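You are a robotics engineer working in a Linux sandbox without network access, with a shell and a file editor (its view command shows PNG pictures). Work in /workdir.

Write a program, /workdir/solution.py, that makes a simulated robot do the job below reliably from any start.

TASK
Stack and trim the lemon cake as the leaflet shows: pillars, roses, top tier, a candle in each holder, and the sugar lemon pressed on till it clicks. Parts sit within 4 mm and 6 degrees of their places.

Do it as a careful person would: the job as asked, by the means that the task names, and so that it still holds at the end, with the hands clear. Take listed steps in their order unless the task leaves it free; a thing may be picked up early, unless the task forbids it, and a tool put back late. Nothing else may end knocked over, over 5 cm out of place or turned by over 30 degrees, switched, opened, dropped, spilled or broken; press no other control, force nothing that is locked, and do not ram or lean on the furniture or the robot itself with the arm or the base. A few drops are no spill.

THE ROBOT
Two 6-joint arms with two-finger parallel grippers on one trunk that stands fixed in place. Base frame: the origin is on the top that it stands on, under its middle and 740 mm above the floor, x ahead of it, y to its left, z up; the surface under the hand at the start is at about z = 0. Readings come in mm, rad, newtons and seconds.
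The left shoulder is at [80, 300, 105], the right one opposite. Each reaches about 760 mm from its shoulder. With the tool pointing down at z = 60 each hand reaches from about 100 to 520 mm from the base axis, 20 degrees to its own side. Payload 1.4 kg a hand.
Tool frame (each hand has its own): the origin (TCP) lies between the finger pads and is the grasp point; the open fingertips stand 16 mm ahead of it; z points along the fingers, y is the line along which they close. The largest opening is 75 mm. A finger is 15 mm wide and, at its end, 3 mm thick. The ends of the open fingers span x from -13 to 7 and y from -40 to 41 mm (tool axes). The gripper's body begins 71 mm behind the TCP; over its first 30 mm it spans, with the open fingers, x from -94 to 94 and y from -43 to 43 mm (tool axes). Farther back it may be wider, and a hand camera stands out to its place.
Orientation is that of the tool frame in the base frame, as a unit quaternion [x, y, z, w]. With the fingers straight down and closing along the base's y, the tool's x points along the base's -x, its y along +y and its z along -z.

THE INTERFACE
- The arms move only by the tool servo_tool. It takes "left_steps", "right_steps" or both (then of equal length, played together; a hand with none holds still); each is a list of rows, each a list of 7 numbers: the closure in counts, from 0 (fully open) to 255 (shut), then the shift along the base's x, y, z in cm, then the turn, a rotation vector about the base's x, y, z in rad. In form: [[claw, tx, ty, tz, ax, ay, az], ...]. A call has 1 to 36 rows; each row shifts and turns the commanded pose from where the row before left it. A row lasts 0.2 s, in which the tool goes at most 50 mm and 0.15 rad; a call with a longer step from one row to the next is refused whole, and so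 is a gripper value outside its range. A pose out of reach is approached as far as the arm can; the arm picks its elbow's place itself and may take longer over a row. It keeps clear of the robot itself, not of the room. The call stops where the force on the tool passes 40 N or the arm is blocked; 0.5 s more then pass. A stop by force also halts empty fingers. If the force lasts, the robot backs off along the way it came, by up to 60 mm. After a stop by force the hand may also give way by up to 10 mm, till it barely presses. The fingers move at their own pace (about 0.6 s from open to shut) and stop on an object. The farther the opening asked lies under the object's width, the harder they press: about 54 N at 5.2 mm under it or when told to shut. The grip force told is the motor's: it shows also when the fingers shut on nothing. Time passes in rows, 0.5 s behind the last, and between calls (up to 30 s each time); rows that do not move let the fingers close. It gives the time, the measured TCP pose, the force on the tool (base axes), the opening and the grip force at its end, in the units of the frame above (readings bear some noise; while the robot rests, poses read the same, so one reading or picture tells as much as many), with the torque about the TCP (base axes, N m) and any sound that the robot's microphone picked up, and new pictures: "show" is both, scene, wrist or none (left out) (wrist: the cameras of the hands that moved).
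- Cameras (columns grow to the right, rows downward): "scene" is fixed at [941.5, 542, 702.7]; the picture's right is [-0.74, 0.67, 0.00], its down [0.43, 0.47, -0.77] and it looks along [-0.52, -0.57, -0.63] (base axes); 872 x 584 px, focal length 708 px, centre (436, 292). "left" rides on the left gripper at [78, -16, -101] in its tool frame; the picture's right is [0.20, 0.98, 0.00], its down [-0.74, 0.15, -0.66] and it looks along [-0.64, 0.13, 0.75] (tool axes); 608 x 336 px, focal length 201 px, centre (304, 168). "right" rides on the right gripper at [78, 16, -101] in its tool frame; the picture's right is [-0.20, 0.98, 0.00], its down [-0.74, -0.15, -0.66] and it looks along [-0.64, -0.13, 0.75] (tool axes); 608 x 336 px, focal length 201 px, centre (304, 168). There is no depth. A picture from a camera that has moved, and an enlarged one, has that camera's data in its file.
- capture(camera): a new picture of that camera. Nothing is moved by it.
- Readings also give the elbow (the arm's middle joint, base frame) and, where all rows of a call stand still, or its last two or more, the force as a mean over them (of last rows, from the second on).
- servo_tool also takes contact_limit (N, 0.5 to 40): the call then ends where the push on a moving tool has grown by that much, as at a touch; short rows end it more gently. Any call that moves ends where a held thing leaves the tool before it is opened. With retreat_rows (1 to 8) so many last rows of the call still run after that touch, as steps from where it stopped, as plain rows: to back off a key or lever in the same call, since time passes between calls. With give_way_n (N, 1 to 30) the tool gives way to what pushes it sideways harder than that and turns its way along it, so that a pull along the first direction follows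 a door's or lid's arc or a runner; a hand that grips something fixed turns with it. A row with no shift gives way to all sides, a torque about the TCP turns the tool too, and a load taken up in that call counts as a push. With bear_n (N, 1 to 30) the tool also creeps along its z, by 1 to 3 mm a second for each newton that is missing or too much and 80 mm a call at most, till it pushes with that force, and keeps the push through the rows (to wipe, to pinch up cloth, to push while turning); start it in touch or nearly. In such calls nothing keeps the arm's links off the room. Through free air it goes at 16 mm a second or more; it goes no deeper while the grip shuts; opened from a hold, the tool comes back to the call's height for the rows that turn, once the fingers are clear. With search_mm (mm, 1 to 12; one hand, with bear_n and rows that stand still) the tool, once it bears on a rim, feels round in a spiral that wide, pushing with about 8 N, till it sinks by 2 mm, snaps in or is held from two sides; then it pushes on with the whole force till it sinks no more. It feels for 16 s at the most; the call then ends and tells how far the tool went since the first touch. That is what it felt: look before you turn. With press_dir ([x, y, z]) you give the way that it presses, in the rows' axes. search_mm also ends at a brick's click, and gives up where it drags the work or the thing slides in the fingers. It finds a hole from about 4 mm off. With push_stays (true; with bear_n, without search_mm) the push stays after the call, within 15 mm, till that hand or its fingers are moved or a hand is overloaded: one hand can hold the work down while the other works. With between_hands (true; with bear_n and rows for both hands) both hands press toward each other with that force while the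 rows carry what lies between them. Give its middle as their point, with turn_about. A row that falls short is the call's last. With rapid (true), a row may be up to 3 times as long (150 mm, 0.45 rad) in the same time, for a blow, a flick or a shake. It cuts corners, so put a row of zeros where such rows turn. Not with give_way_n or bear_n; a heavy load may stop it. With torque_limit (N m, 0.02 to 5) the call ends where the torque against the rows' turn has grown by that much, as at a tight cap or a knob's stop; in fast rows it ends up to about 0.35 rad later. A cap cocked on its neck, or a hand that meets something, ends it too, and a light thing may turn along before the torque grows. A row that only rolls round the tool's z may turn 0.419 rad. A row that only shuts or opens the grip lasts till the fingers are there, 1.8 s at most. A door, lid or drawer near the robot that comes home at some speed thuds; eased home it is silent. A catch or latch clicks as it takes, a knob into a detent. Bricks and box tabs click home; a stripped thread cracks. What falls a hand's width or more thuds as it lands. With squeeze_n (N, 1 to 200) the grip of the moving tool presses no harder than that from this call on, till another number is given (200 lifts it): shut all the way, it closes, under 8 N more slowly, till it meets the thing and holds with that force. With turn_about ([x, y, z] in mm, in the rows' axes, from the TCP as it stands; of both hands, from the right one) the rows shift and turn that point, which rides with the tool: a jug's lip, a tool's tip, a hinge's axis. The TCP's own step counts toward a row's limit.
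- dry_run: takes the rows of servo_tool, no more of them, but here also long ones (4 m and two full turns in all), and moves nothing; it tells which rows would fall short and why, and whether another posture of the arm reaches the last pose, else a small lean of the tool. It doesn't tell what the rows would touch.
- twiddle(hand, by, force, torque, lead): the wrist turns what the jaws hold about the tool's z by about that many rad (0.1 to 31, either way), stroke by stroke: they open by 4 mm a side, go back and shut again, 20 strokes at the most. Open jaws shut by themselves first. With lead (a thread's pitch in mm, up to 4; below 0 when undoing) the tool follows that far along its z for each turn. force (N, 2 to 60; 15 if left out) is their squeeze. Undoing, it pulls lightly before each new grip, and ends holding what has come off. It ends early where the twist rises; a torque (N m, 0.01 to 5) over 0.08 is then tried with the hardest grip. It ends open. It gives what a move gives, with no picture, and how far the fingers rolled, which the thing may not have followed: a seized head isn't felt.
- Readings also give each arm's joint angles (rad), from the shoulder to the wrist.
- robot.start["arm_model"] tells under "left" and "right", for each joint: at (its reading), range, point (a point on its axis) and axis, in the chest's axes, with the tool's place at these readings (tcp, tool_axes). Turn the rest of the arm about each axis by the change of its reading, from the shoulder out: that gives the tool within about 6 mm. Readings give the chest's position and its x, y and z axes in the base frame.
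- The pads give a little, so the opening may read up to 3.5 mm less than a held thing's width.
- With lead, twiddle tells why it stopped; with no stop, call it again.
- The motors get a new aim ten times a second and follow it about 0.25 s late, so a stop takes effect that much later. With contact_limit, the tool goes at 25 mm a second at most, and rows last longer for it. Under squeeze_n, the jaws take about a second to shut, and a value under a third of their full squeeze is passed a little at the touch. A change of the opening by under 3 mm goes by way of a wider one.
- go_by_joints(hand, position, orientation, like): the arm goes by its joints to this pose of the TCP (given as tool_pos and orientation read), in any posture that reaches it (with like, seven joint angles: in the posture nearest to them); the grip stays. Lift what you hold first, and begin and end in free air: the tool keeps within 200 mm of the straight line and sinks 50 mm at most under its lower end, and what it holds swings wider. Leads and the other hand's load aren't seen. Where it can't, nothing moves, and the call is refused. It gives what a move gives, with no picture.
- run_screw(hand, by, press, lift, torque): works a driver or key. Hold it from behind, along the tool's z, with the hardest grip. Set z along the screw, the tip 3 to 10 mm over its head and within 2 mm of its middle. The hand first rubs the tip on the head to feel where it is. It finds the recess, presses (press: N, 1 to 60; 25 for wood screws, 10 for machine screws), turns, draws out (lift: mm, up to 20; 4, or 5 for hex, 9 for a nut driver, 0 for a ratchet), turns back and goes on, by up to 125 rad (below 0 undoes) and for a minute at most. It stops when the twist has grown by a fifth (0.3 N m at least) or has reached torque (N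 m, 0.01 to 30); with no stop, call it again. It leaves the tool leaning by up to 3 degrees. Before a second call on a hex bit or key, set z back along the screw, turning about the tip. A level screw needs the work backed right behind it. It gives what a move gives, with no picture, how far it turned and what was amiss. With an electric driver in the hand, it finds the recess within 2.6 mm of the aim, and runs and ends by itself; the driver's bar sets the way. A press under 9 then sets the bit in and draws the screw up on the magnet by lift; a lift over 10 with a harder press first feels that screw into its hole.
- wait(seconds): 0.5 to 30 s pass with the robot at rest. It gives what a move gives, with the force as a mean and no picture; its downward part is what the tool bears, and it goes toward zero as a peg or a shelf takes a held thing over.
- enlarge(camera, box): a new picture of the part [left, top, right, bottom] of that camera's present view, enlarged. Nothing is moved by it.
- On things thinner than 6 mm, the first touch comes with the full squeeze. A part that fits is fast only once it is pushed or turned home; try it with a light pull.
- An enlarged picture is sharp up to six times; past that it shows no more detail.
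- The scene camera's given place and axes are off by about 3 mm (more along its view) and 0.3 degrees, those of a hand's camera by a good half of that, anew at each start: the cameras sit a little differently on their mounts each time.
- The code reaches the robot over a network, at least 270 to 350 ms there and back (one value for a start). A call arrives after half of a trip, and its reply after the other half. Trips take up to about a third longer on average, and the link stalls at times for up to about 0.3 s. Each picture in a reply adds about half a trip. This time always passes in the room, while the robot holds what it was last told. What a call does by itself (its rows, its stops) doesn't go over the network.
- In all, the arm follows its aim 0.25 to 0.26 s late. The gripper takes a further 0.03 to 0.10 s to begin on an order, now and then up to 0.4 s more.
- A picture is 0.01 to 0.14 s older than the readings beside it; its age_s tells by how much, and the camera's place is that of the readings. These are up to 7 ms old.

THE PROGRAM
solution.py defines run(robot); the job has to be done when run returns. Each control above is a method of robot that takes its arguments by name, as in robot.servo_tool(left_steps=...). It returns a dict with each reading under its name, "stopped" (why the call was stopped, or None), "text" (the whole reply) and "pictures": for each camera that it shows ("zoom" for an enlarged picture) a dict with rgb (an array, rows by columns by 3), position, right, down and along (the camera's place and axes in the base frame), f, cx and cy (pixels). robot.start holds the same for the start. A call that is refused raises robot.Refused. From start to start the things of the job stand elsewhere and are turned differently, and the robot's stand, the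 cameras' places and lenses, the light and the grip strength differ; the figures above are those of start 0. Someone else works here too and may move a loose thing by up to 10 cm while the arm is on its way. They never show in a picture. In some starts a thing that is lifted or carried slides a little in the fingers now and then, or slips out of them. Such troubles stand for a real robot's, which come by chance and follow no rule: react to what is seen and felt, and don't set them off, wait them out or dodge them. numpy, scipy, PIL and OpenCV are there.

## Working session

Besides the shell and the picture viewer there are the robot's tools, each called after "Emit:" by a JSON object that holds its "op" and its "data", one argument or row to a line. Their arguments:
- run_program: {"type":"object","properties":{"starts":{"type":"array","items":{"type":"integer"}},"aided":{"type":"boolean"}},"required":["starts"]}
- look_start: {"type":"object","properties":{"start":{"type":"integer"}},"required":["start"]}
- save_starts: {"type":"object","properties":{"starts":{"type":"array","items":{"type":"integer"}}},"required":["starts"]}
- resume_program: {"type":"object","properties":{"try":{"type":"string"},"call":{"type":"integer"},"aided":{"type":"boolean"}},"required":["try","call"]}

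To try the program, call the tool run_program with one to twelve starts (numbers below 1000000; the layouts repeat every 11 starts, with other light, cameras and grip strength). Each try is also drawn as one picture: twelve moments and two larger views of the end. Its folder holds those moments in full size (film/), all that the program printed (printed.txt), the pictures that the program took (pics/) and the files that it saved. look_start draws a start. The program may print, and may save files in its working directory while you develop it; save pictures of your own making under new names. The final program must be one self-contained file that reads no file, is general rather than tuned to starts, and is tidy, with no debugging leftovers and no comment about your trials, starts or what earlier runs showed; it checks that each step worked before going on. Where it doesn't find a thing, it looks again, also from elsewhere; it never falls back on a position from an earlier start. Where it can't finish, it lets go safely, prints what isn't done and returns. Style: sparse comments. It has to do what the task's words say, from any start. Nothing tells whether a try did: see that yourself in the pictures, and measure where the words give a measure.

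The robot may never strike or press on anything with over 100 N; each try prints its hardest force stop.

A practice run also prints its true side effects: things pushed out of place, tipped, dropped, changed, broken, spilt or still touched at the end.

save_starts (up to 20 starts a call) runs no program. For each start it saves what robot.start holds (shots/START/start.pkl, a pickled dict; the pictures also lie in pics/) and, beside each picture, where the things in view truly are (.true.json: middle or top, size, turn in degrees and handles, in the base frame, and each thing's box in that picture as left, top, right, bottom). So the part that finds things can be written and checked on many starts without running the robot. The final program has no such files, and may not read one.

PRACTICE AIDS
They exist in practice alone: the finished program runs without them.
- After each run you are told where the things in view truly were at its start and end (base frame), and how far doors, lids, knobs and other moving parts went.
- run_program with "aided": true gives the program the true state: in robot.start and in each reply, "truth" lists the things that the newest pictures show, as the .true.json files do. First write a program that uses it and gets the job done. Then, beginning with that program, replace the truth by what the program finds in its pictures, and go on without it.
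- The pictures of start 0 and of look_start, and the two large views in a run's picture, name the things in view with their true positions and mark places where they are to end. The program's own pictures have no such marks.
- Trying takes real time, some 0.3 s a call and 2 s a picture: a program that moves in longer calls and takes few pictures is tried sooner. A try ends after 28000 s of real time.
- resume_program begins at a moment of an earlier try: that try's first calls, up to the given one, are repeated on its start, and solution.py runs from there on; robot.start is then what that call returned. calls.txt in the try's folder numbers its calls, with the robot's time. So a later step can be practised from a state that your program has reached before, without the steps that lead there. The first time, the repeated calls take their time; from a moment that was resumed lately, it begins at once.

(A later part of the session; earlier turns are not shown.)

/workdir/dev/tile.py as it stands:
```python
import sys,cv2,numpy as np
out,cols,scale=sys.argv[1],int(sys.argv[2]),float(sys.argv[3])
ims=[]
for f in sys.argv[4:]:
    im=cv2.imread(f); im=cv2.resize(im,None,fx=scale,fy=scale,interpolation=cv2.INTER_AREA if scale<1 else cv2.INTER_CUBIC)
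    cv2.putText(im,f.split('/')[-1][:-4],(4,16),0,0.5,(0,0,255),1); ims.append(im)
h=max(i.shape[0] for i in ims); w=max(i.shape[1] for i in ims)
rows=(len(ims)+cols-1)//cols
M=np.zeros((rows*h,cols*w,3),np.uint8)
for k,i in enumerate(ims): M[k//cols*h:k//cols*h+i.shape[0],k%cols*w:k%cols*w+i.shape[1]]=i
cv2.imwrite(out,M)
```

View /workdir/v/a.png

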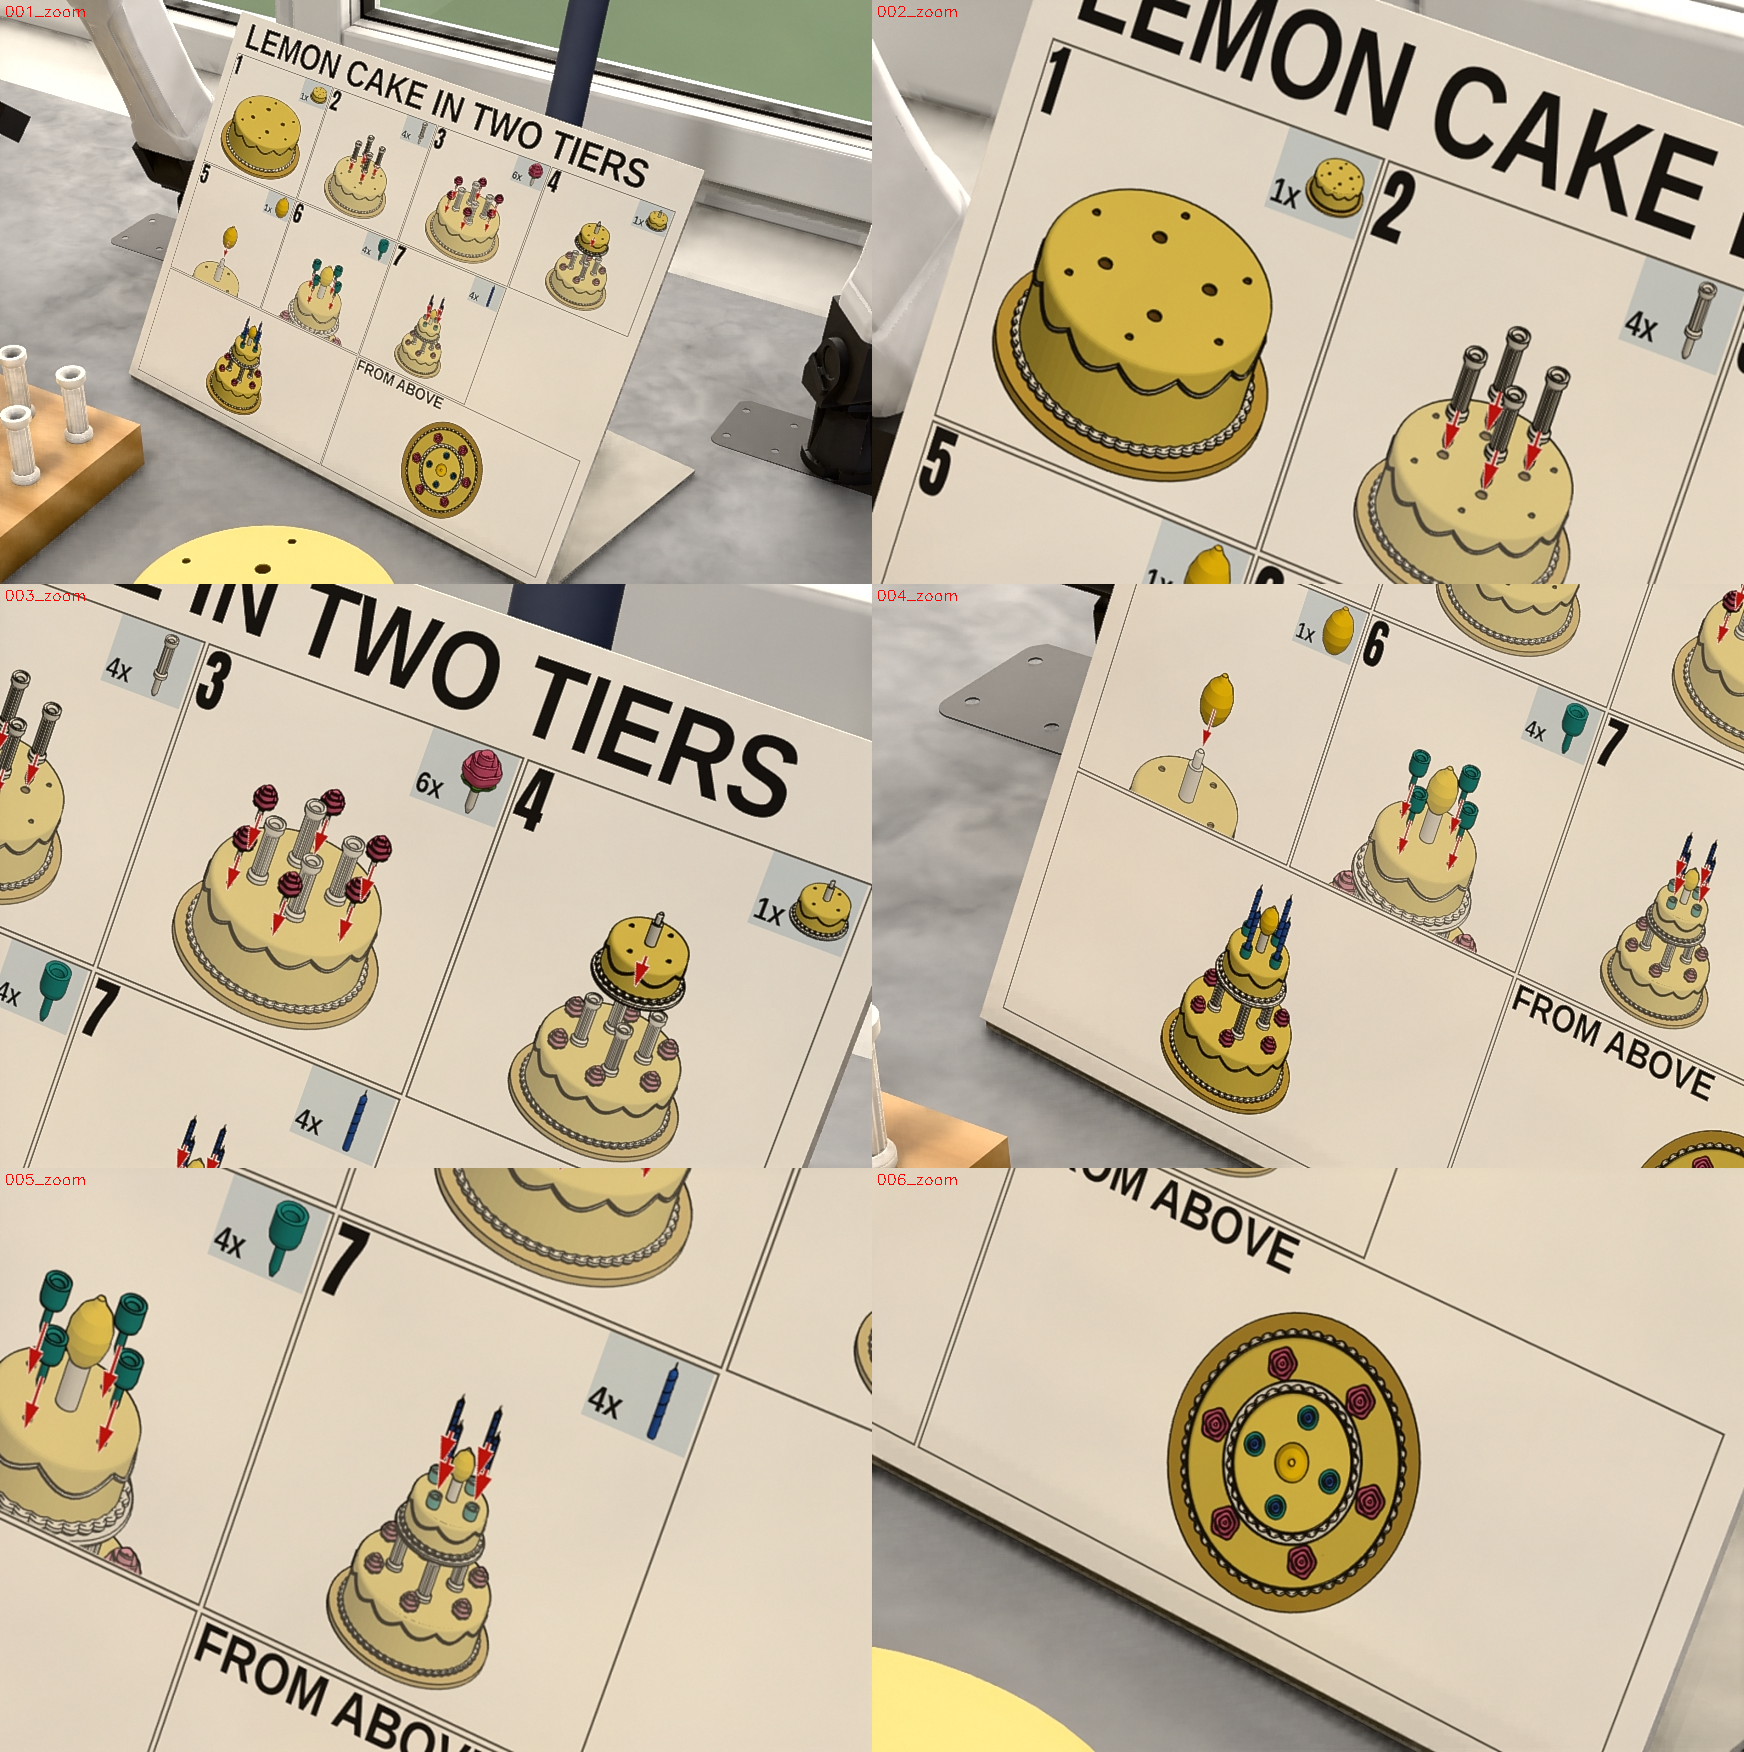

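View /workdir/v/b.png

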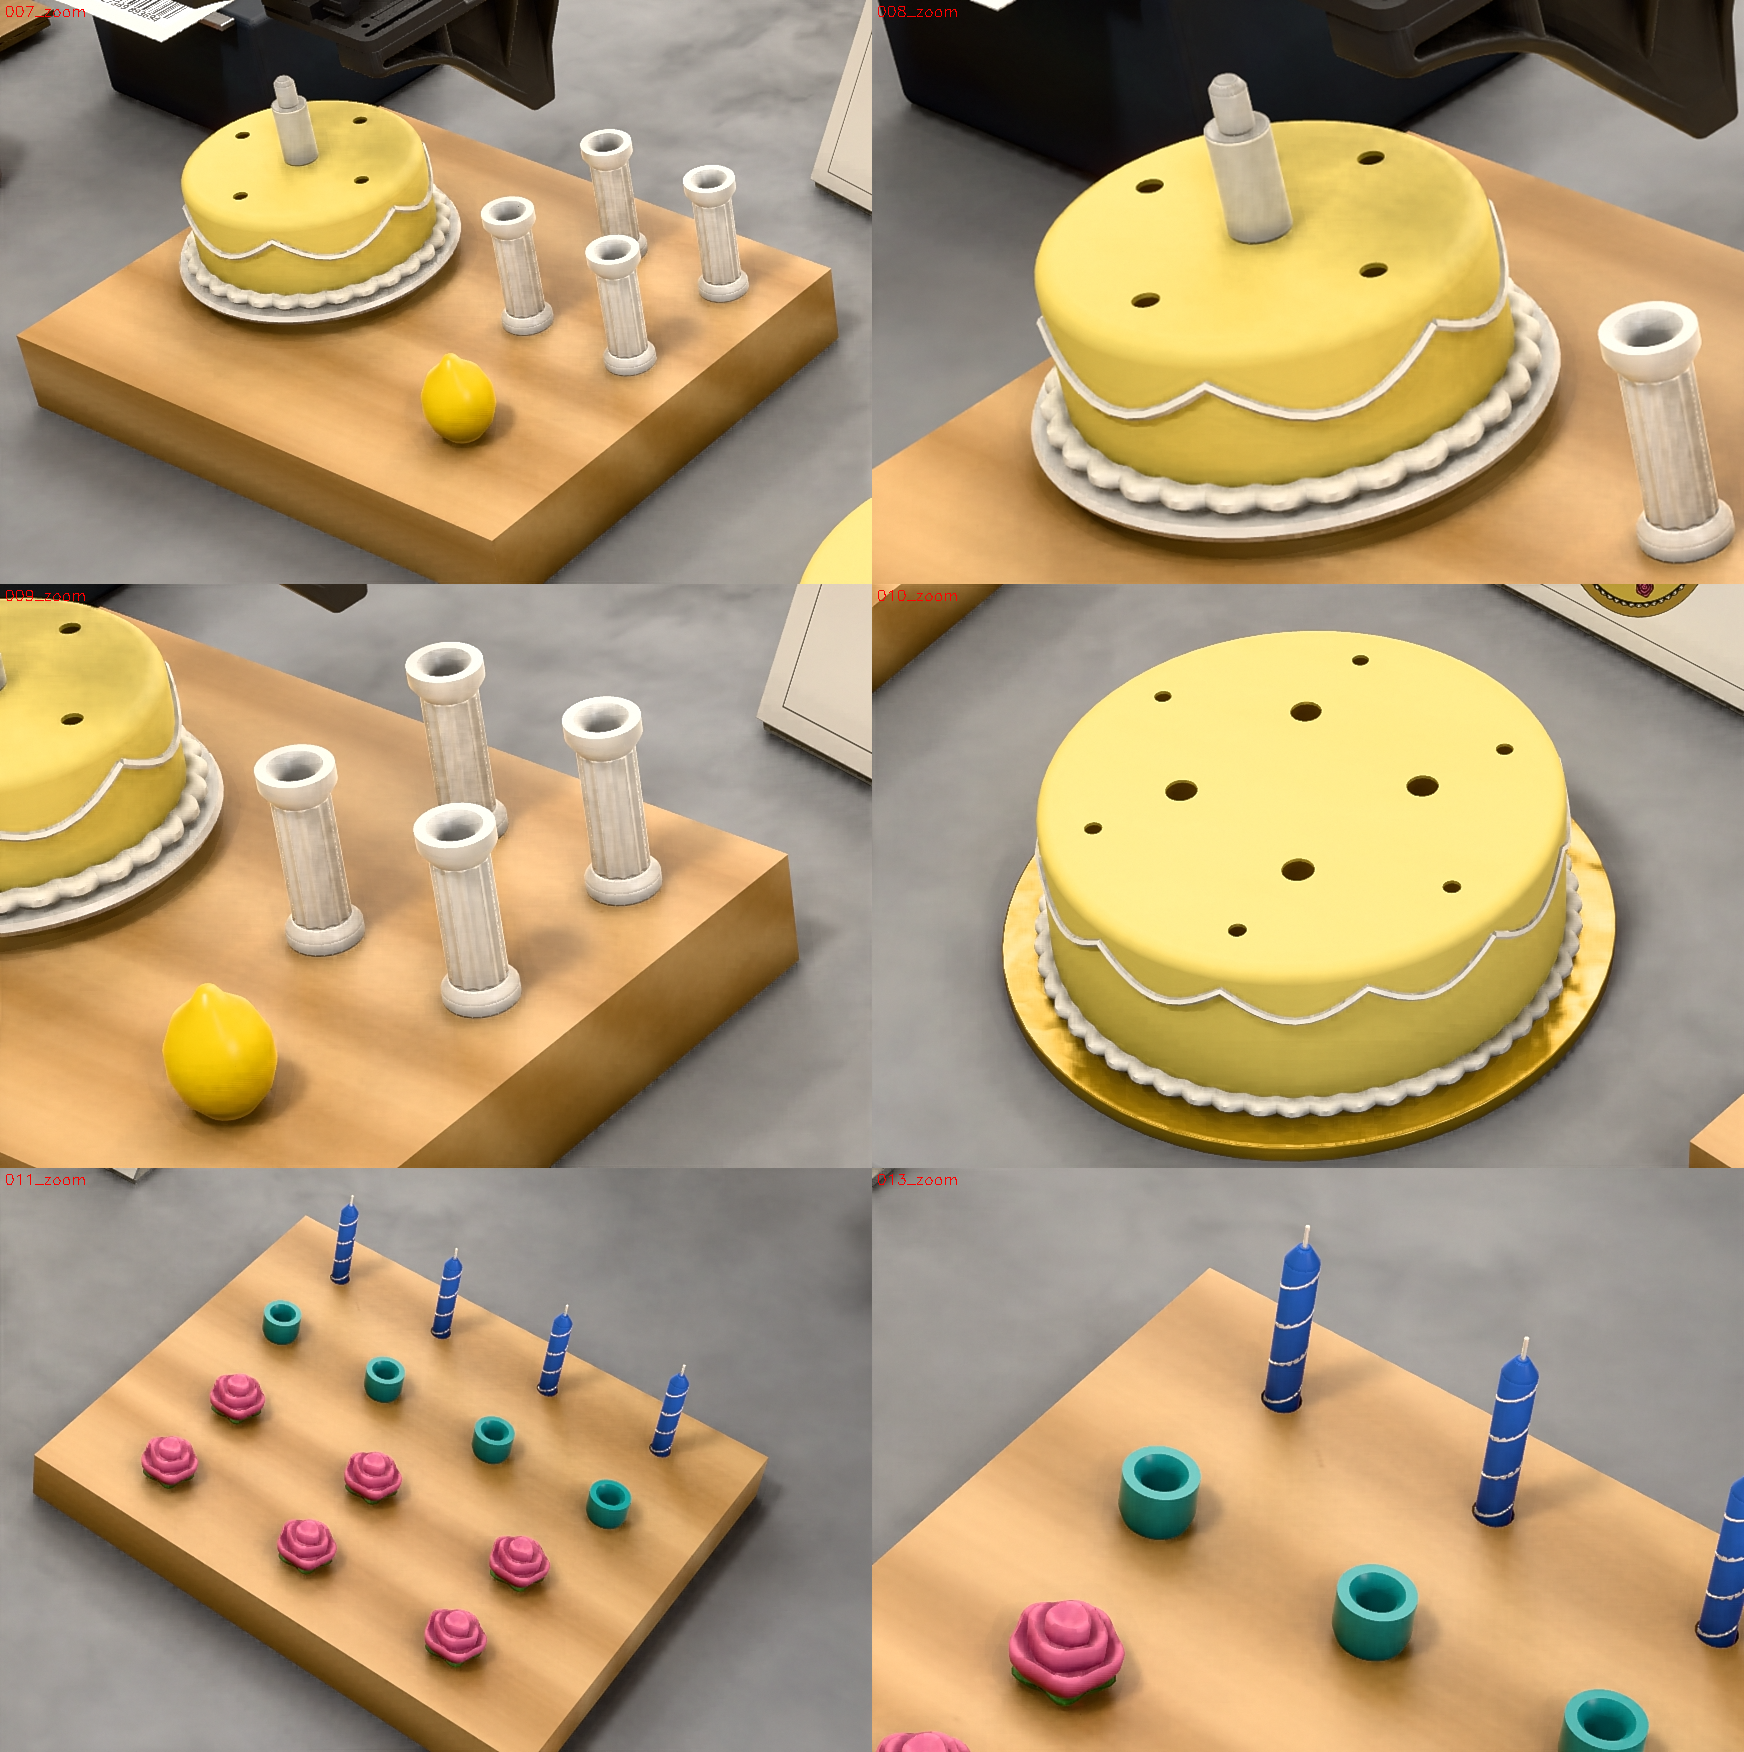

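```bash
cd /workdir; cat > dev/geo1.py <<'E'
import json,numpy as np,cv2
from scipy.optimize import least_squares
from scipy.spatial.transform import Rotation as Ro
P='runs/003_start1/pics/'
def cam(n):
    c=json.load(open(P+n+'.json')); return {k:np.array(v) if isinstance(v,list) else v for k,v in c.items()}
def ray(c,u,v):
    d=c['along']+c['right']*(u-c['cx'])/c['f']+c['down']*(v-c['cy'])/c['f']; return d
def onz(c,u,v,z):
    d=ray(c,u,v); return c['position']+d*(z-c['position'][2])/d[2]
def proj(c,p):
    d=np.array(p)-c['position']; z=d@c['along']; return np.array([c['cx']+c['f']*(d@c['right'])/z,c['cy']+c['f']*(d@c['down'])/z])
def height(c,u,v,xy):
    r=least_squares(lambda z:proj(c,[xy[0],xy[1],z[0]])-[u,v],[50.]); return r.x[0]
c=cam('010_zoom'); im=cv2.imread(P+'010_zoom.png')
g=im[:,:,2].astype(float)
m=(g<170).astype(np.uint8); n,l,st,ce=cv2.connectedComponentsWithStats(m)
pts=[]
for i in range(1,n):
    if 80<st[i,4]<900 and 200<ce[i,0]<660 and 50<ce[i,1]<370:
        ys,xs=np.nonzero(l==i); W=np.array([onz(c,x+.5,y+.5,66) for x,y in zip(xs,ys)])
        pts.append((W.mean(0)[:2],4*np.sqrt(np.linalg.eigvalsh(np.cov(W[:,:2].T)))))
C=np.mean([p for p,_ in pts],0); print('centre',C)
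for p,d in pts: print(np.hypot(*(p-C)).round(2),np.degrees(np.arctan2(*(p-C)[::-1])).round(1),d.round(2))
for u,v in [(1038-872,810-584),(1567-872,810-584),(1310-872,631-584)]: print('rim',np.hypot(*(onz(c,u,v,64)[:2]-C)))
c=cam('009_zoom')
for top,bot,w in [((295,762-584),(325,932-584),82),((455,822-584),(481,992-584),82),((602,714-584),(623,878-584),79)]:
    p=onz(c,*top,92); print('pillar',p,height(c,*bot,p), w*((p-c['position'])@c['along'])/c['f'])
s=((p-c['position'])@c['along'])/c['f']; print('mm/px',s)
for z in (35,37): print('lemon base',onz(c,222,1095-584,z), 'w',113*s)
c=cam('008_zoom')
p=onz(c,1229-872,81,127); print('post',p); s=((p-c['position'])@c['along'])/c['f']; print(s)
print('shoulder',height(c,1238-872,126,p),'base',height(c,1260-872,226,p),'dia',66*s,'stud',41*s,'hole',28*s)
zb=height(c,1260-872,226,p)
for u,v in [(1150,186),(1371,157),(1373,270),(1145,300)]:
    q=onz(c,u-872,v,zb); print(np.hypot(*(q-p)[:2]),np.degrees(np.arctan2(*(q-p)[1::-1])))
print('cake dia',465*s,'plate',525*s)
c=cam('007_zoom')
for z in (37,):
  K=[onz(c,u,v,z) for u,v in [(17,338),(492,541),(831,269)]]; print(K,np.linalg.norm(K[0]-K[1]),np.linalg.norm(K[2]-K[1]))
print([onz(c,u,v,0) for u,v in [(39,406),(838,339)]])
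c=cam('011_zoom')
for z in (23,25):
  K=[onz(c,u,v-1168,z) for u,v in [(36,1454),(305,1216),(768,1459)]]; print(K,np.linalg.norm(K[0]-K[1]),np.linalg.norm(K[2]-K[1]))
print([onz(c,u,v-1168,0) for u,v in [(33,1493),(759,1499)]])
for u,v in [(282,1309),(385,1366),(493,1426),(609,1490)]: print('holder',onz(c,u,v-1168,38))
for u,v in [(352,1196),(456,1249),(567,1305),(684,1365)]: print('candle',onz(c,u,v-1168,70))
c=cam('013_zoom')
p=onz(c,1161-872,1471-1168,38); s=((p-c['position'])@c['along'])/c['f']; print('holder',p,78*s,54*s,height(c,1158-872,1515-1168,p))
p=onz(c,1308-872,1226-1168,70); s=((p-c['position'])@c['along'])/c['f']; print('candle',p,36*s,42*s,height(c,1282-872,1400-1168,p),height(c,1305-872,1246-1168,p),height(c,1302-872,1265-1168,p))
E
python3 dev/geo1.py
```

```text
centre [513.43086868  68.54154209]
77.49 -164.3 [5.81 5.93]
70.91 -108.5 [5.75 5.85]
46.71 -153.5 [10.51 10.69]
77.08 142.1 [5.73 5.93]
46.12 131.8 [10.51 10.62]
34.68 -67.7 [10.55 10.59]
62.48 -46.2 [5.71 5.94]
33.56 43.7 [10.49 10.61]
69.61 86.0 [5.8  5.95]
61.6 22.2 [5.81 5.92]
88.62 -7.4 [2.9  9.38]
rim 80.77566643032253
rim 93.1811859021048
rim 93.50309205085972
pillar [ 449.77833349 -231.86462447   92.        ] 36.702860569894135 21.682321761580297
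pillar [ 448.6305114 -176.7914099   92.       ] 37.169316105707054 21.272679558535337
pillar [ 389.06696153 -178.24028328   92.        ] 38.24263013964859 21.21592242365314
mm/px 0.2685559800462423
lemon base [ 516.46394125 -206.24017085   35.        ] w 30.34682574522538
lemon base [ 518.17000782 -204.10584285   37.        ] w 30.34682574522538
post [ 463.98789987 -333.61045552  127.        ]
0.21618259329848455
shoulder 115.6462847060797 base 90.06028949649966 dia 14.268051157699981 stud 8.863486325237867 hole 6.053112612357568
33.807875217489126 -86.97485069643868
32.938548845061895 -178.30658195495337
33.69826692187915 89.7405345900852
34.663651346253246 1.0456110914207748
cake dia 100.52490588379531 plate 113.4958614817044
[array([ 570.73989901, -401.1064907 ,   37.        ]), array([ 563.10849868, -143.6468236 ,   37.        ]), array([ 355.27579565, -148.4563037 ,   37.        ])] 257.57274399740794 207.88834393601627
[array([ 569.39771465, -403.47513901,    0.        ]), array([ 355.22658399, -149.03359877,    0.        ])]
[array([536.69279027, 237.99954999,  23.        ]), array([332.42582843, 272.15783578,  23.        ]), array([372.22311794, 508.1591668 ,  23.        ])] 207.1033079962304 239.33335015855587
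[array([538.31455897, 238.86922473,  25.        ]), array([334.61280733, 272.93299395,  25.        ]), array([374.29997705, 508.28130525,  25.        ])] 206.53024959004262 238.67111067278225
[array([5.38597351e+02, 2.38283214e+02, 1.13686838e-13]), array([373.89118599, 509.88007461,   0.        ])]
holder [413.03203743 295.71321383  38.        ]
holder [422.0887533  349.81528331  38.        ]
holder [431.18004742 403.39935922  38.        ]
holder [440.13905284 457.52514446  38.        ]
candle [359.58128277 303.00017522  70.        ]
candle [368.55747348 357.24981782  70.        ]
candle [377.25645118 411.78429759  70.        ]
candle [386.47038765 466.15526117  70.        ]
holder [414.83610427 296.84322897  38.        ] 16.89538171081427 11.69680272287142 24.776900158019757
candle [359.16900952 303.11530684  70.        ] 7.916358946199248 9.235752103899122 17.82122460342144 64.08520721415267 58.50340530952506
```

View /workdir/runs/003_start1/film.png

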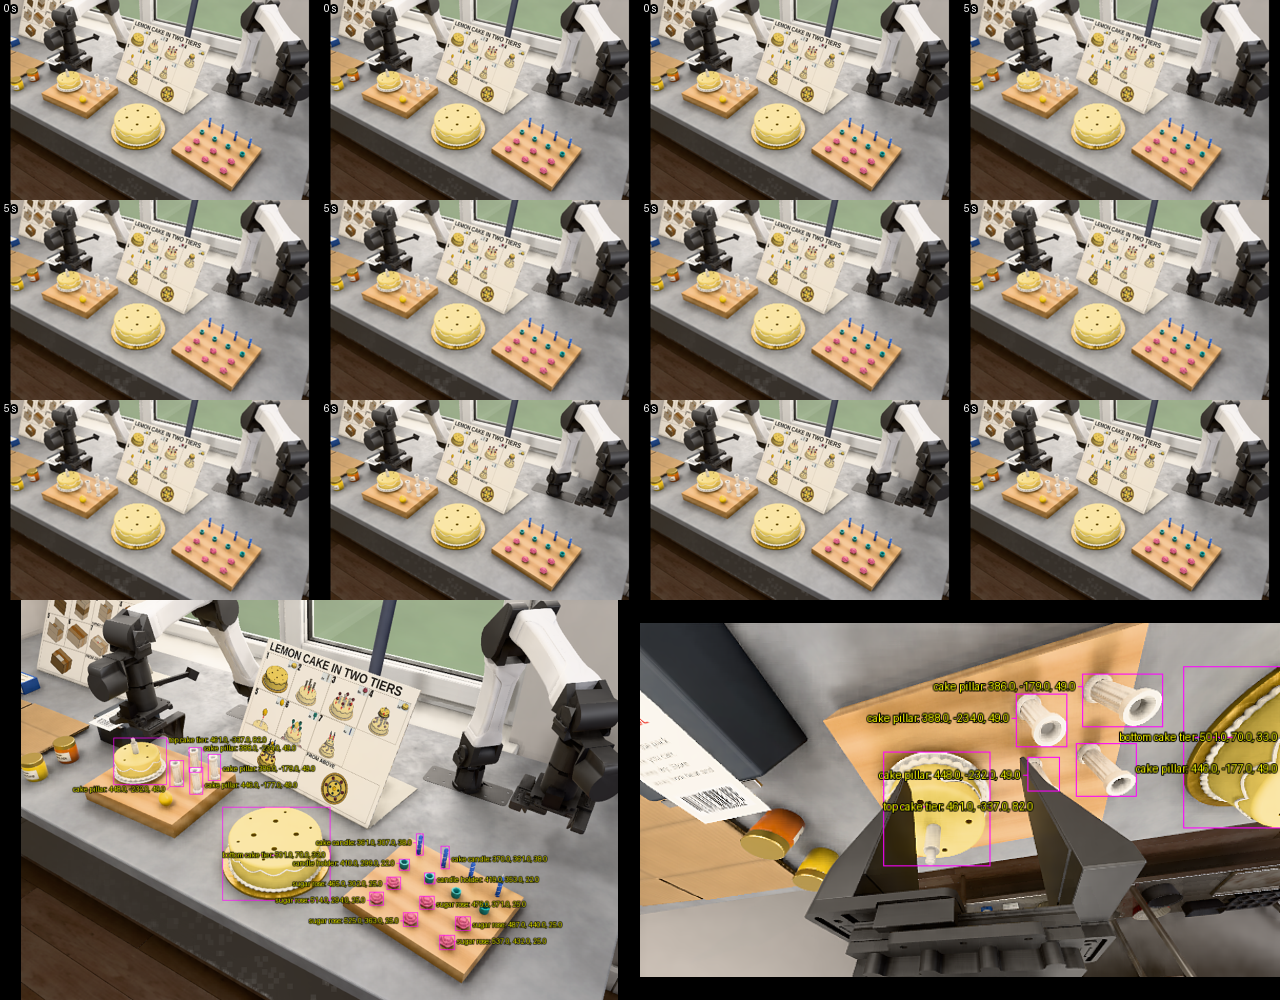

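```bash
cd /workdir; cat > solution.py <<'E'
import numpy as np
from scipy.spatial.transform import Rotation as Ro
def tool(yaw,pitch):
    return Ro.from_euler('z',yaw,degrees=True)*Ro.from_euler('y',180-pitch,degrees=True)
def proj(c,p):
    d=np.array(p)-c['position']; z=d@c['along']; return np.array([c['cx']+c['f']*(d@c['right'])/z,c['cy']+c['f']*(d@c['down'])/z])
def run(robot):
    r=robot.start
    if 'truth' in r: print(r['truth'])
    sc=r['pictures']['scene']
    P=np.array(r['left_tool_pos']); R=Ro.from_quat(r['left_orientation'])
    def go(p,Rn,claw=0,show='none'):
        nonlocal P,R
        d=np.array(p)-P; w=(Rn*R.inv()).as_rotvec()
        n=int(max(np.linalg.norm(d)/25,np.linalg.norm(w)/0.1,2))+1
        rows=[[claw,*(d/n/10),*(w/n)]]*n
        r=robot.servo_tool(left_steps=[list(map(float,x)) for x in rows],show=show)
        P=np.array(p,float);R=Rn
        print('cmd',p,'err',(np.array(r['left_tool_pos'])-P).round(1),np.degrees((Ro.from_quat(r['left_orientation'])*R.inv()).as_rotvec()).round(2),r['left_ft_force'],r['left_joint angles'],r['time'],r['stopped'])
        return r
    def zoom(p,w):
        u,v=proj(sc,p); robot.enlarge(camera='scene',box=[int(u-w),int(v-w*2/3),int(u+w),int(v+w*2/3)])
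    r=go([300,400,200],tool(0,0)); print(r['text']); print(r.keys())
    r=go([450,300,200],tool(0,45),show='wrist'); print(r['text'])
    zoom([380,300,240],170)
    r=robot.enlarge(camera='left',box=[200,60,400,200]); print(r['text'],r['pictures']['zoom']['rgb'].shape)
    r=go([450,300,200],tool(0,45),255,show='wrist'); print(r['text'])
    zoom([400,300,230],120)
    r=robot.enlarge(camera='left',box=[250,100,350,155]); print(r['text'],r['pictures']['zoom']['rgb'].shape)
    r=go([450,200,200],tool(-50,45),128,show='wrist'); print(r['left_grip_width'])
    zoom([400,250,240],170)
    r=go([450,200,200],tool(-60,70),128,show='wrist')
    zoom([400,250,220],170)
    r=go([500,200,200],tool(-15,75),128,show='wrist')
    zoom([450,200,220],170)
    r=go([480,100,130],tool(-25,45),190,show='wrist'); print(r['left_grip_width'])
    zoom([450,100,130],170)
    R0=R
    for d in [(1,0,0),(1,0,0),(1,0,0),(1,0,0),(-1,0,0),(-1,0,0),(-1,0,0),(-1,0,0),(0,1,0),(0,1,0),(0,1,0),(0,1,0),(0,-1,0),(0,-1,0),(0,-1,0),(0,-1,0),(0,0,1),(0,0,1),(0,0,1),(0,0,1),(0,0,-1),(0,0,-1),(0,0,-1),(0,0,-1)]:
        go(P+2*np.array(d),R,190)
    print(robot.wait(seconds=2)['text'])
    print(robot.dry_run(left_steps=[[0,10,-20,10,0,0,0]])['text'])
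    r=robot.capture(camera='left'); print(r['text'],r.keys())
E
```

```text
(no output)
```

Emit:
{"op": "run_program", "data": {
  "starts": [1],
  "aided": true
}}

```text
start 1: the program ran to its end; ended at 60 s after 42 calls; force stops 0; side effects: none; picture: runs/004_start1/film.png
truly, at the start (base frame, mm): bottom cake tier middle [501.0, 70.0, 33.0], turned 79.0 degrees; cake pillar middle [448.0, -232.0, 49.0], turned 92.0 degrees; cake pillar middle [446.0, -177.0, 49.0], turned 92.0 degrees; cake pillar middle [388.0, -234.0, 49.0], turned 92.0 degrees; cake pillar middle [386.0, -179.0, 49.0], turned 92.0 degrees; sugar rose middle [514.0, 294.0, 25.0], turned 81.0 degrees; sugar rose middle [525.0, 363.0, 25.0], turned 81.0 degrees; sugar rose middle [537.0, 432.0, 25.0], turned 81.0 degrees; sugar rose middle [465.0, 302.0, 25.0], turned 81.0 degrees; sugar rose middle [476.0, 371.0, 25.0], turned 81.0 degrees; sugar rose middle [487.0, 440.0, 25.0], turned 81.0 degrees; top cake tier middle [461.0, -337.0, 82.0], turned 92.0 degrees; candle holder middle [410.0, 299.0, 22.0], turned 81.0 degrees; cake candle middle [361.0, 307.0, 38.0], turned 81.0 degrees; candle holder middle [419.0, 353.0, 22.0], turned 81.0 degrees; cake candle middle [370.0, 361.0, 38.0], turned 81.0 degrees
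truly, at the end (base frame, mm): bottom cake tier middle [501.0, 70.0, 33.0], turned 79.0 degrees; cake pillar middle [448.0, -232.0, 49.0], turned 92.0 degrees; cake pillar middle [446.0, -177.0, 49.0], turned 92.0 degrees; cake pillar middle [388.0, -234.0, 49.0], turned 92.0 degrees; cake pillar middle [386.0, -179.0, 49.0], turned 92.0 degrees; sugar rose middle [514.0, 294.0, 25.0], turned 81.0 degrees; sugar rose middle [525.0, 363.0, 25.0], turned 81.0 degrees; sugar rose middle [537.0, 432.0, 25.0], turned 81.0 degrees; sugar rose middle [465.0, 302.0, 25.0], turned 81.0 degrees; sugar rose middle [476.0, 371.0, 25.0], turned 81.0 degrees; sugar rose middle [487.0, 440.0, 25.0], turned 81.0 degrees; top cake tier middle [461.0, -337.0, 82.0], turned 92.0 degrees; candle holder middle [410.0, 299.0, 22.0], turned 81.0 degrees; cake candle middle [361.0, 307.0, 38.0], turned 81.0 degrees; candle holder middle [419.0, 353.0, 22.0], turned 81.0 degrees; cake candle middle [370.0, 361.0, 38.0], turned 81.0 degrees
 102. 130.] err [-20.6  27.6 -24.1] [-0.02 -0.04 -0.01] [0.0, 1.5, -0.6] [0.394, 0.115, 0.0, 1.937, 0.302, 1.541, -0.03] 42.7 None
cmd [480. 100. 130.] err [-20.9  27.7 -23.7] [-0.02 -0.04 -0.01] [-0.9, 0.1, -0.5] [0.4, 0.115, 0.0, 1.936, 0.302, 1.545, -0.026] 44.2 None
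cmd [480. 100. 132.] err [-20.2  27.1 -23.8] [-0.08 -0.29 -0.01] [-1.0, 0.4, -1.1] [0.401, 0.115, 0.0, 1.93, 0.305, 1.545, -0.024] 45.6 None
cmd [480. 100. 134.] err [-20.   26.8 -24.2] [-0.08 -0.29 -0.01] [-0.4, 0.1, -0.3] [0.401, 0.115, 0.0, 1.923, 0.312, 1.545, -0.024] 47.0 None
cmd [480. 100. 136.] err [-19.7  26.6 -24.7] [-0.08 -0.29 -0.01] [0.3, 0.7, -0.3] [0.401, 0.115, 0.0, 1.918, 0.319, 1.545, -0.024] 48.5 None
cmd [480. 100. 138.] err [-20.   26.7 -25.3] [-0.13 -0.01 -0.05] [-0.4, 0.9, 0.1] [0.401, 0.115, 0.0, 1.909, 0.33, 1.545, -0.024] 49.9 None
cmd [480. 100. 136.] err [-20.1  26.2 -23.4] [-0.13 -0.01 -0.05] [-0.4, -0.3, -0.5] [0.403, 0.115, 0.0, 1.909, 0.328, 1.545, -0.024] 51.4 None
cmd [480. 100. 134.] err [-19.3  26.4 -20.9] [-0.18 -0.26 -0.05] [-0.1, -0.2, 0.2] [0.401, 0.115, 0.0, 1.909, 0.325, 1.545, -0.024] 52.8 None
cmd [480. 100. 132.] err [-18.9  26.1 -20. ] [-0.22 -0.41 -0.07] [0.5, 1.1, 1.3] [0.401, 0.117, 0.0, 1.916, 0.314, 1.545, -0.024] 54.3 None
cmd [480. 100. 130.] err [-19.1  25.9 -20.3] [-0.32 -0.39 -0.11] [0.8, 0.0, 1.4] [0.403, 0.117, 0.0, 1.925, 0.305, 1.546, -0.023] 55.8 None
time: 58.6
left_tool_pos: [461.0, 126.2, 109.6]
left_orientation: [0.199, 0.9, -0.084, 0.378]
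left_ft_force: [0.2, 0.4, 1.1]
left_mean force: [-0.09, 0.09, 0.27]
left_moment: [-0.01, -0.01, 0.01]
left_grip_width: 19.0
left_finger_force: 0.0
left_joint angles: [0.401, 0.117, 0.0, 1.925, 0.305, 1.546, -0.023]
left_elbow: [105.6, 281.9, 369.3]
right_tool_pos: [397.2, -296.3, 122.6]
right_orientation: [-0.001, 1.0, 0.003, -0.011]
right_ft_force: [1.2, -0.1, 0.2]
right_mean force: [0.29, 0.11, 0.08]
right_moment: [-0.02, -0.01, 0.0]
right_grip_width: 75.0
right_finger_force: 0.0
right_joint angles: [0.007, 0.452, 0.0, 1.283, 1.429, 1.566, 0.005]
right_elbow: [194.2, -296.7, 344.9]
chest position: [-0.1, 0.2, 105.0]
chest axes: [[1.0, 0.0, 0.0], [0.0, 1.0, 0.0], [0.0, 0.0, 1.0]]
left hand would fall short: row 1 (row 1: the arm can't take that pose from this posture; short by 42.0 mm and 0.0 rad; no clear posture reaches the last pose from here; it does with the tool turned by [-0.227, -0.471, 0.0] rad about the base axes)
taken dict_keys(['stopped', 'text', 'taken', 'truth', 'pictures'])
```

```bash
cd /workdir; cut -c1-260 runs/004_start1/printed.txt | grep -v '^right_\|^chest' | head -90; head -1 runs/004_start1/printed.txt | grep -o "'name': '[a-z ]*'" | sort | uniq -c;  ls runs/004_start1/pics/*.png
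```

```text
[{'name': 'bottom cake tier', 'centre': [501.0, 70.0, 33.0], 'size': [210.0, 210.0, 66.0], 'yaw': 79.0, 'tilt': 0, 'foot_top_z': [0.0, 66.0]}, {'name': 'cake pillar', 'centre': [448.0, -232.0, 49.0], 'size': [21.0, 21.0, 85.0], 'yaw': 92.0, 'tilt': 0, 'foot_to
cmd [300, 400, 200] err [-19.3  28.  -22.6] [ 0.46 -0.34 -0.11] [-1.4, 0.6, 0.2] [-0.449, 0.094, 0.0, 1.515, 1.524, 1.574, -0.45] 1.9 None
time: 1.9
left_tool_pos: [280.7, 428.0, 177.4]
left_orientation: [0.001, 1.0, 0.004, 0.003]
left_ft_force: [-1.4, 0.6, 0.2]
left_moment: [0.01, -0.02, -0.02]
left_grip_width: 75.0
left_finger_force: 0.2
left_joint angles: [-0.449, 0.094, 0.0, 1.515, 1.524, 1.574, -0.45]
left_elbow: [100.4, 317.4, 367.9]
left hand out of reach, approached as far as the arm can: row 6 (row 6: joint 4 at its end (1 is at the shoulder); short by 16.0 mm and 0.0 rad)
left joints allow a turn about the tool's z of: [1.571, -2.618]
dict_keys(['stopped', 'text', 'time', 'left_tool_pos', 'left_orientation', 'left_ft_force', 'left_moment', 'left_grip_width', 'left_finger_force', 'left_joint angles', 'left_elbow', 'left hand out of reach, approached as far as the arm can', 'right_tool_pos', 
cmd [450, 300, 200] err [-18.9  28.3 -23.2] [ 0.26  0.23 -0.02] [1.2, 0.2, 1.1] [-0.098, -0.141, 0.0, 1.904, 0.6, 1.504, -0.072] 4.4 None
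time: 4.4
left_tool_pos: [431.1, 328.3, 176.8]
left_orientation: [0.001, 0.925, 0.002, 0.381]
left_ft_force: [1.2, 0.2, 1.1]
left_moment: [0.03, 0.06, -0.01]
left_grip_width: 75.0
left_finger_force: 0.1
left_joint angles: [-0.098, -0.141, 0.0, 1.904, 0.6, 1.504, -0.072]
left_elbow: [41.2, 298.2, 363.6]
left joints allow a turn about the tool's z of: [2.094, -2.094]
2.40 times; it has an f, cx and cy of its own (336, 608, 3)
cmd [450, 300, 200] err [-19.1  27.2 -23.7] [ 0.19  0.08 -0.17] [0.3, 0.2, -0.2] [-0.094, -0.145, 0.0, 1.911, 0.593, 1.504, -0.072] 7.5 None
time: 7.5
left_tool_pos: [430.9, 327.2, 176.3]
left_orientation: [0.002, 0.924, 0.001, 0.382]
left_ft_force: [0.3, 0.2, -0.2]
left_mean force: [0.31, 0.13, -0.04]
left_moment: [0.0, 0.0, 0.0]
left_grip_width: 0.0
left_finger_force: 40.8
left_joint angles: [-0.094, -0.145, 0.0, 1.911, 0.593, 1.504, -0.072]
left_elbow: [39.4, 296.1, 367.9]
left joints allow a turn about the tool's z of: [2.094, -2.094]
6.08 times; it has an f, cx and cy of its own (336, 608, 3)
cmd [450, 200, 200] err [-18.6  27.9 -21.9] [ 0.25 -0.29  0.63] [-2.4, -0.5, -2.0] [0.023, 0.005, 0.0, 1.73, 0.815, 1.019, -0.67] 11.4 None
37.2
cmd [450, 200, 200] err [-18.6  26.7 -23. ] [ 0.33  0.04 -0.04] [0.5, 0.0, 0.8] [-0.159, -0.059, 0.0, 2.028, 0.408, 0.503, -0.742] 13.9 None
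cmd [500, 200, 200] err [-19.9  27.7 -20. ] [ 0.17 -0.52 -0.03] [-2.0, 0.4, 0.1] [0.122, -0.202, 0.0, 2.34, -0.311, 1.436, -0.04] 17.1 None
cmd [480, 100, 130] err [-19.3  28.2 -21.4] [-0.3  -0.61  0.06] [-1.7, 1.3, -1.1] [0.396, 0.113, 0.0, 1.936, 0.297, 1.543, -0.026] 19.8 None
19.0
cmd [482. 100. 130.] err [-19.   26.7 -21.4] [-0.37 -0.59 -0.09] [-0.6, 0.7, -0.3] [0.398, 0.122, 0.0, 1.925, 0.297, 1.543, -0.028] 21.9 None
cmd [484. 100. 130.] err [-19.7  26.4 -21.7] [-0.34 -0.49 -0.1 ] [-0.3, -0.4, 0.0] [0.398, 0.129, 0.0, 1.92, 0.298, 1.541, -0.028] 23.4 None
cmd [486. 100. 130.] err [-20.   26.  -21.8] [-0.22 -0.41 -0.07] [-1.7, 0.7, 0.7] [0.396, 0.136, 0.0, 1.909, 0.3, 1.541, -0.028] 24.9 None
cmd [488. 100. 130.] err [-19.7  26.  -22.5] [-0.25 -0.36  0.06] [-0.1, 0.5, 0.2] [0.394, 0.145, 0.0, 1.902, 0.302, 1.541, -0.028] 26.5 None
cmd [486. 100. 130.] err [-17.9  25.5 -22.2] [-0.25 -0.36  0.06] [0.5, -0.6, 0.1] [0.396, 0.145, 0.0, 1.902, 0.302, 1.541, -0.028] 27.9 None
cmd [484. 100. 130.] err [-17.3  25.4 -23.3] [-0.18 -0.26 -0.05] [0.9, -0.5, 0.1] [0.398, 0.143, 0.0, 1.906, 0.302, 1.543, -0.026] 29.4 None
cmd [482. 100. 130.] err [-18.   25.9 -24. ] [-0.16 -0.16 -0.06] [0.2, 1.2, 0.4] [0.4, 0.134, 0.0, 1.916, 0.302, 1.543, -0.026] 30.9 None
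cmd [480. 100. 130.] err [-18.3  25.6 -22.9] [-0.16 -0.16 -0.06] [0.5, 0.4, 0.6] [0.403, 0.126, 0.0, 1.923, 0.304, 1.546, -0.023] 32.5 None
cmd [480. 102. 130.] err [-19.   25.9 -24. ] [-0.07 -0.03  0.1 ] [2.2, -0.4, 0.6] [0.398, 0.122, 0.0, 1.93, 0.304, 1.545, -0.024] 33.9 None
cmd [480. 104. 130.] err [-19.3  25.7 -23.3] [-0.11 -0.02  0.2 ] [1.0, -0.6, -0.9] [0.394, 0.119, 0.0, 1.932, 0.304, 1.543, -0.026] 35.4 None
cmd [480. 106. 130.] err [-19.4  25.7 -23.9] [-0.15 -0.01  0.3 ] [0.2, -0.3, -0.4] [0.389, 0.115, 0.0, 1.937, 0.302, 1.541, -0.028] 36.9 None
cmd [480. 108. 130.] err [-19.2  26.  -24.3] [-0.04  0.01  0.37] [1.2, 0.1, -0.2] [0.382, 0.115, 0.0, 1.939, 0.302, 1.538, -0.033] 38.4 None
cmd [480. 106. 130.] err [-19.7  27.  -24. ] [0.   0.   0.27] [-0.9, -0.8, -0.4] [0.386, 0.115, 0.0, 1.939, 0.302, 1.538, -0.031] 39.8 None
cmd [480. 104. 130.] err [-19.9  27.8 -24. ] [-0.03 -0.14  0.25] [-1.1, -0.4, 0.5] [0.389, 0.115, 0.0, 1.937, 0.302, 1.539, -0.031] 41.2 None
cmd [480. 102. 130.] err [-20.6  27.6 -24.1] [-0.02 -0.04 -0.01] [0.0, 1.5, -0.6] [0.394, 0.115, 0.0, 1.937, 0.302, 1.541, -0.03] 42.7 None
cmd [480. 100. 130.] err [-20.9  27.7 -23.7] [-0.02 -0.04 -0.01] [-0.9, 0.1, -0.5] [0.4, 0.115, 0.0, 1.936, 0.302, 1.545, -0.026] 44.2 None
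cmd [480. 100. 132.] err [-20.2  27.1 -23.8] [-0.08 -0.29 -0.01] [-1.0, 0.4, -1.1] [0.401, 0.115, 0.0, 1.93, 0.305, 1.545, -0.024] 45.6 None
cmd [480. 100. 134.] err [-20.   26.8 -24.2] [-0.08 -0.29 -0.01] [-0.4, 0.1, -0.3] [0.401, 0.115, 0.0, 1.923, 0.312, 1.545, -0.024] 47.0 None
cmd [480. 100. 136.] err [-19.7  26.6 -24.7] [-0.08 -0.29 -0.01] [0.3, 0.7, -0.3] [0.401, 0.115, 0.0, 1.918, 0.319, 1.545, -0.024] 48.5 None
cmd [480. 100. 138.] err [-20.   26.7 -25.3] [-0.13 -0.01 -0.05] [-0.4, 0.9, 0.1] [0.401, 0.115, 0.0, 1.909, 0.33, 1.545, -0.024] 49.9 None
cmd [480. 100. 136.] err [-20.1  26.2 -23.4] [-0.13 -0.01 -0.05] [-0.4, -0.3, -0.5] [0.403, 0.115, 0.0, 1.909, 0.328, 1.545, -0.024] 51.4 None
cmd [480. 100. 134.] err [-19.3  26.4 -20.9] [-0.18 -0.26 -0.05] [-0.1, -0.2, 0.2] [0.401, 0.115, 0.0, 1.909, 0.325, 1.545, -0.024] 52.8 None
cmd [480. 100. 132.] err [-18.9  26.1 -20. ] [-0.22 -0.41 -0.07] [0.5, 1.1, 1.3] [0.401, 0.117, 0.0, 1.916, 0.314, 1.545, -0.024] 54.3 None
cmd [480. 100. 130.] err [-19.1  25.9 -20.3] [-0.32 -0.39 -0.11] [0.8, 0.0, 1.4] [0.403, 0.117, 0.0, 1.925, 0.305, 1.546, -0.023] 55.8 None
time: 58.6
left_tool_pos: [461.0, 126.2, 109.6]
left_orientation: [0.199, 0.9, -0.084, 0.378]
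left_ft_force: [0.2, 0.4, 1.1]
left_mean force: [-0.09, 0.09, 0.27]
left_moment: [-0.01, -0.01, 0.01]
left_grip_width: 19.0
left_finger_force: 0.0
left_joint angles: [0.401, 0.117, 0.0, 1.925, 0.305, 1.546, -0.023]
left_elbow: [105.6, 281.9, 369.3]
left hand would fall short: row 1 (row 1: the arm can't take that pose from this posture; short by 42.0 mm and 0.0 rad; no clear posture reaches the last pose from here; it does with the tool turned by [-0.227, -0.471, 0.0] rad about the base axes)
taken dict_keys(['stopped', 'text', 'taken', 'truth', 'pictures'])
      1 'name': 'bottom cake tier'
      2 'name': 'cake candle'
      4 'name': 'cake pillar'
      2 'name': 'candle holder'
      6 'name': 'sugar rose'
      1 'name': 'top cake tier'
runs/004_start1/pics/000_left.png
runs/004_start1/pics/000_right.png
runs/004_start1/pics/000_scene.png
runs/004_start1/pics/002_left.png
runs/004_start1/pics/003_zoom.png
runs/004_start1/pics/004_zoom.png
runs/004_start1/pics/006_left.png
runs/004_start1/pics/007_zoom.png
runs/004_start1/pics/008_zoom.png
runs/004_start1/pics/009_left.png
runs/004_start1/pics/011_zoom.png
runs/004_start1/pics/012_left.png
runs/004_start1/pics/013_zoom.png
runs/004_start1/pics/014_left.png
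runs/004_start1/pics/016_zoom.png
runs/004_start1/pics/017_left.png
runs/004_start1/pics/018_zoom.png
runs/004_start1/pics/052_left.png
```

```bash
cd /workdir; P=runs/004_start1/pics; python3 dev/tile.py v/a.png 2 1 $P/003_zoom.png $P/007_zoom.png $P/011_zoom.png $P/013_zoom.png $P/016_zoom.png $P/018_zoom.png; python3 dev/tile.py v/b.png 2 1 $P/002_left.png $P/004_zoom.png $P/006_left.png $P/008_zoom.png $P/009_left.png $P/017_left.png
```

```text
(no output)
```

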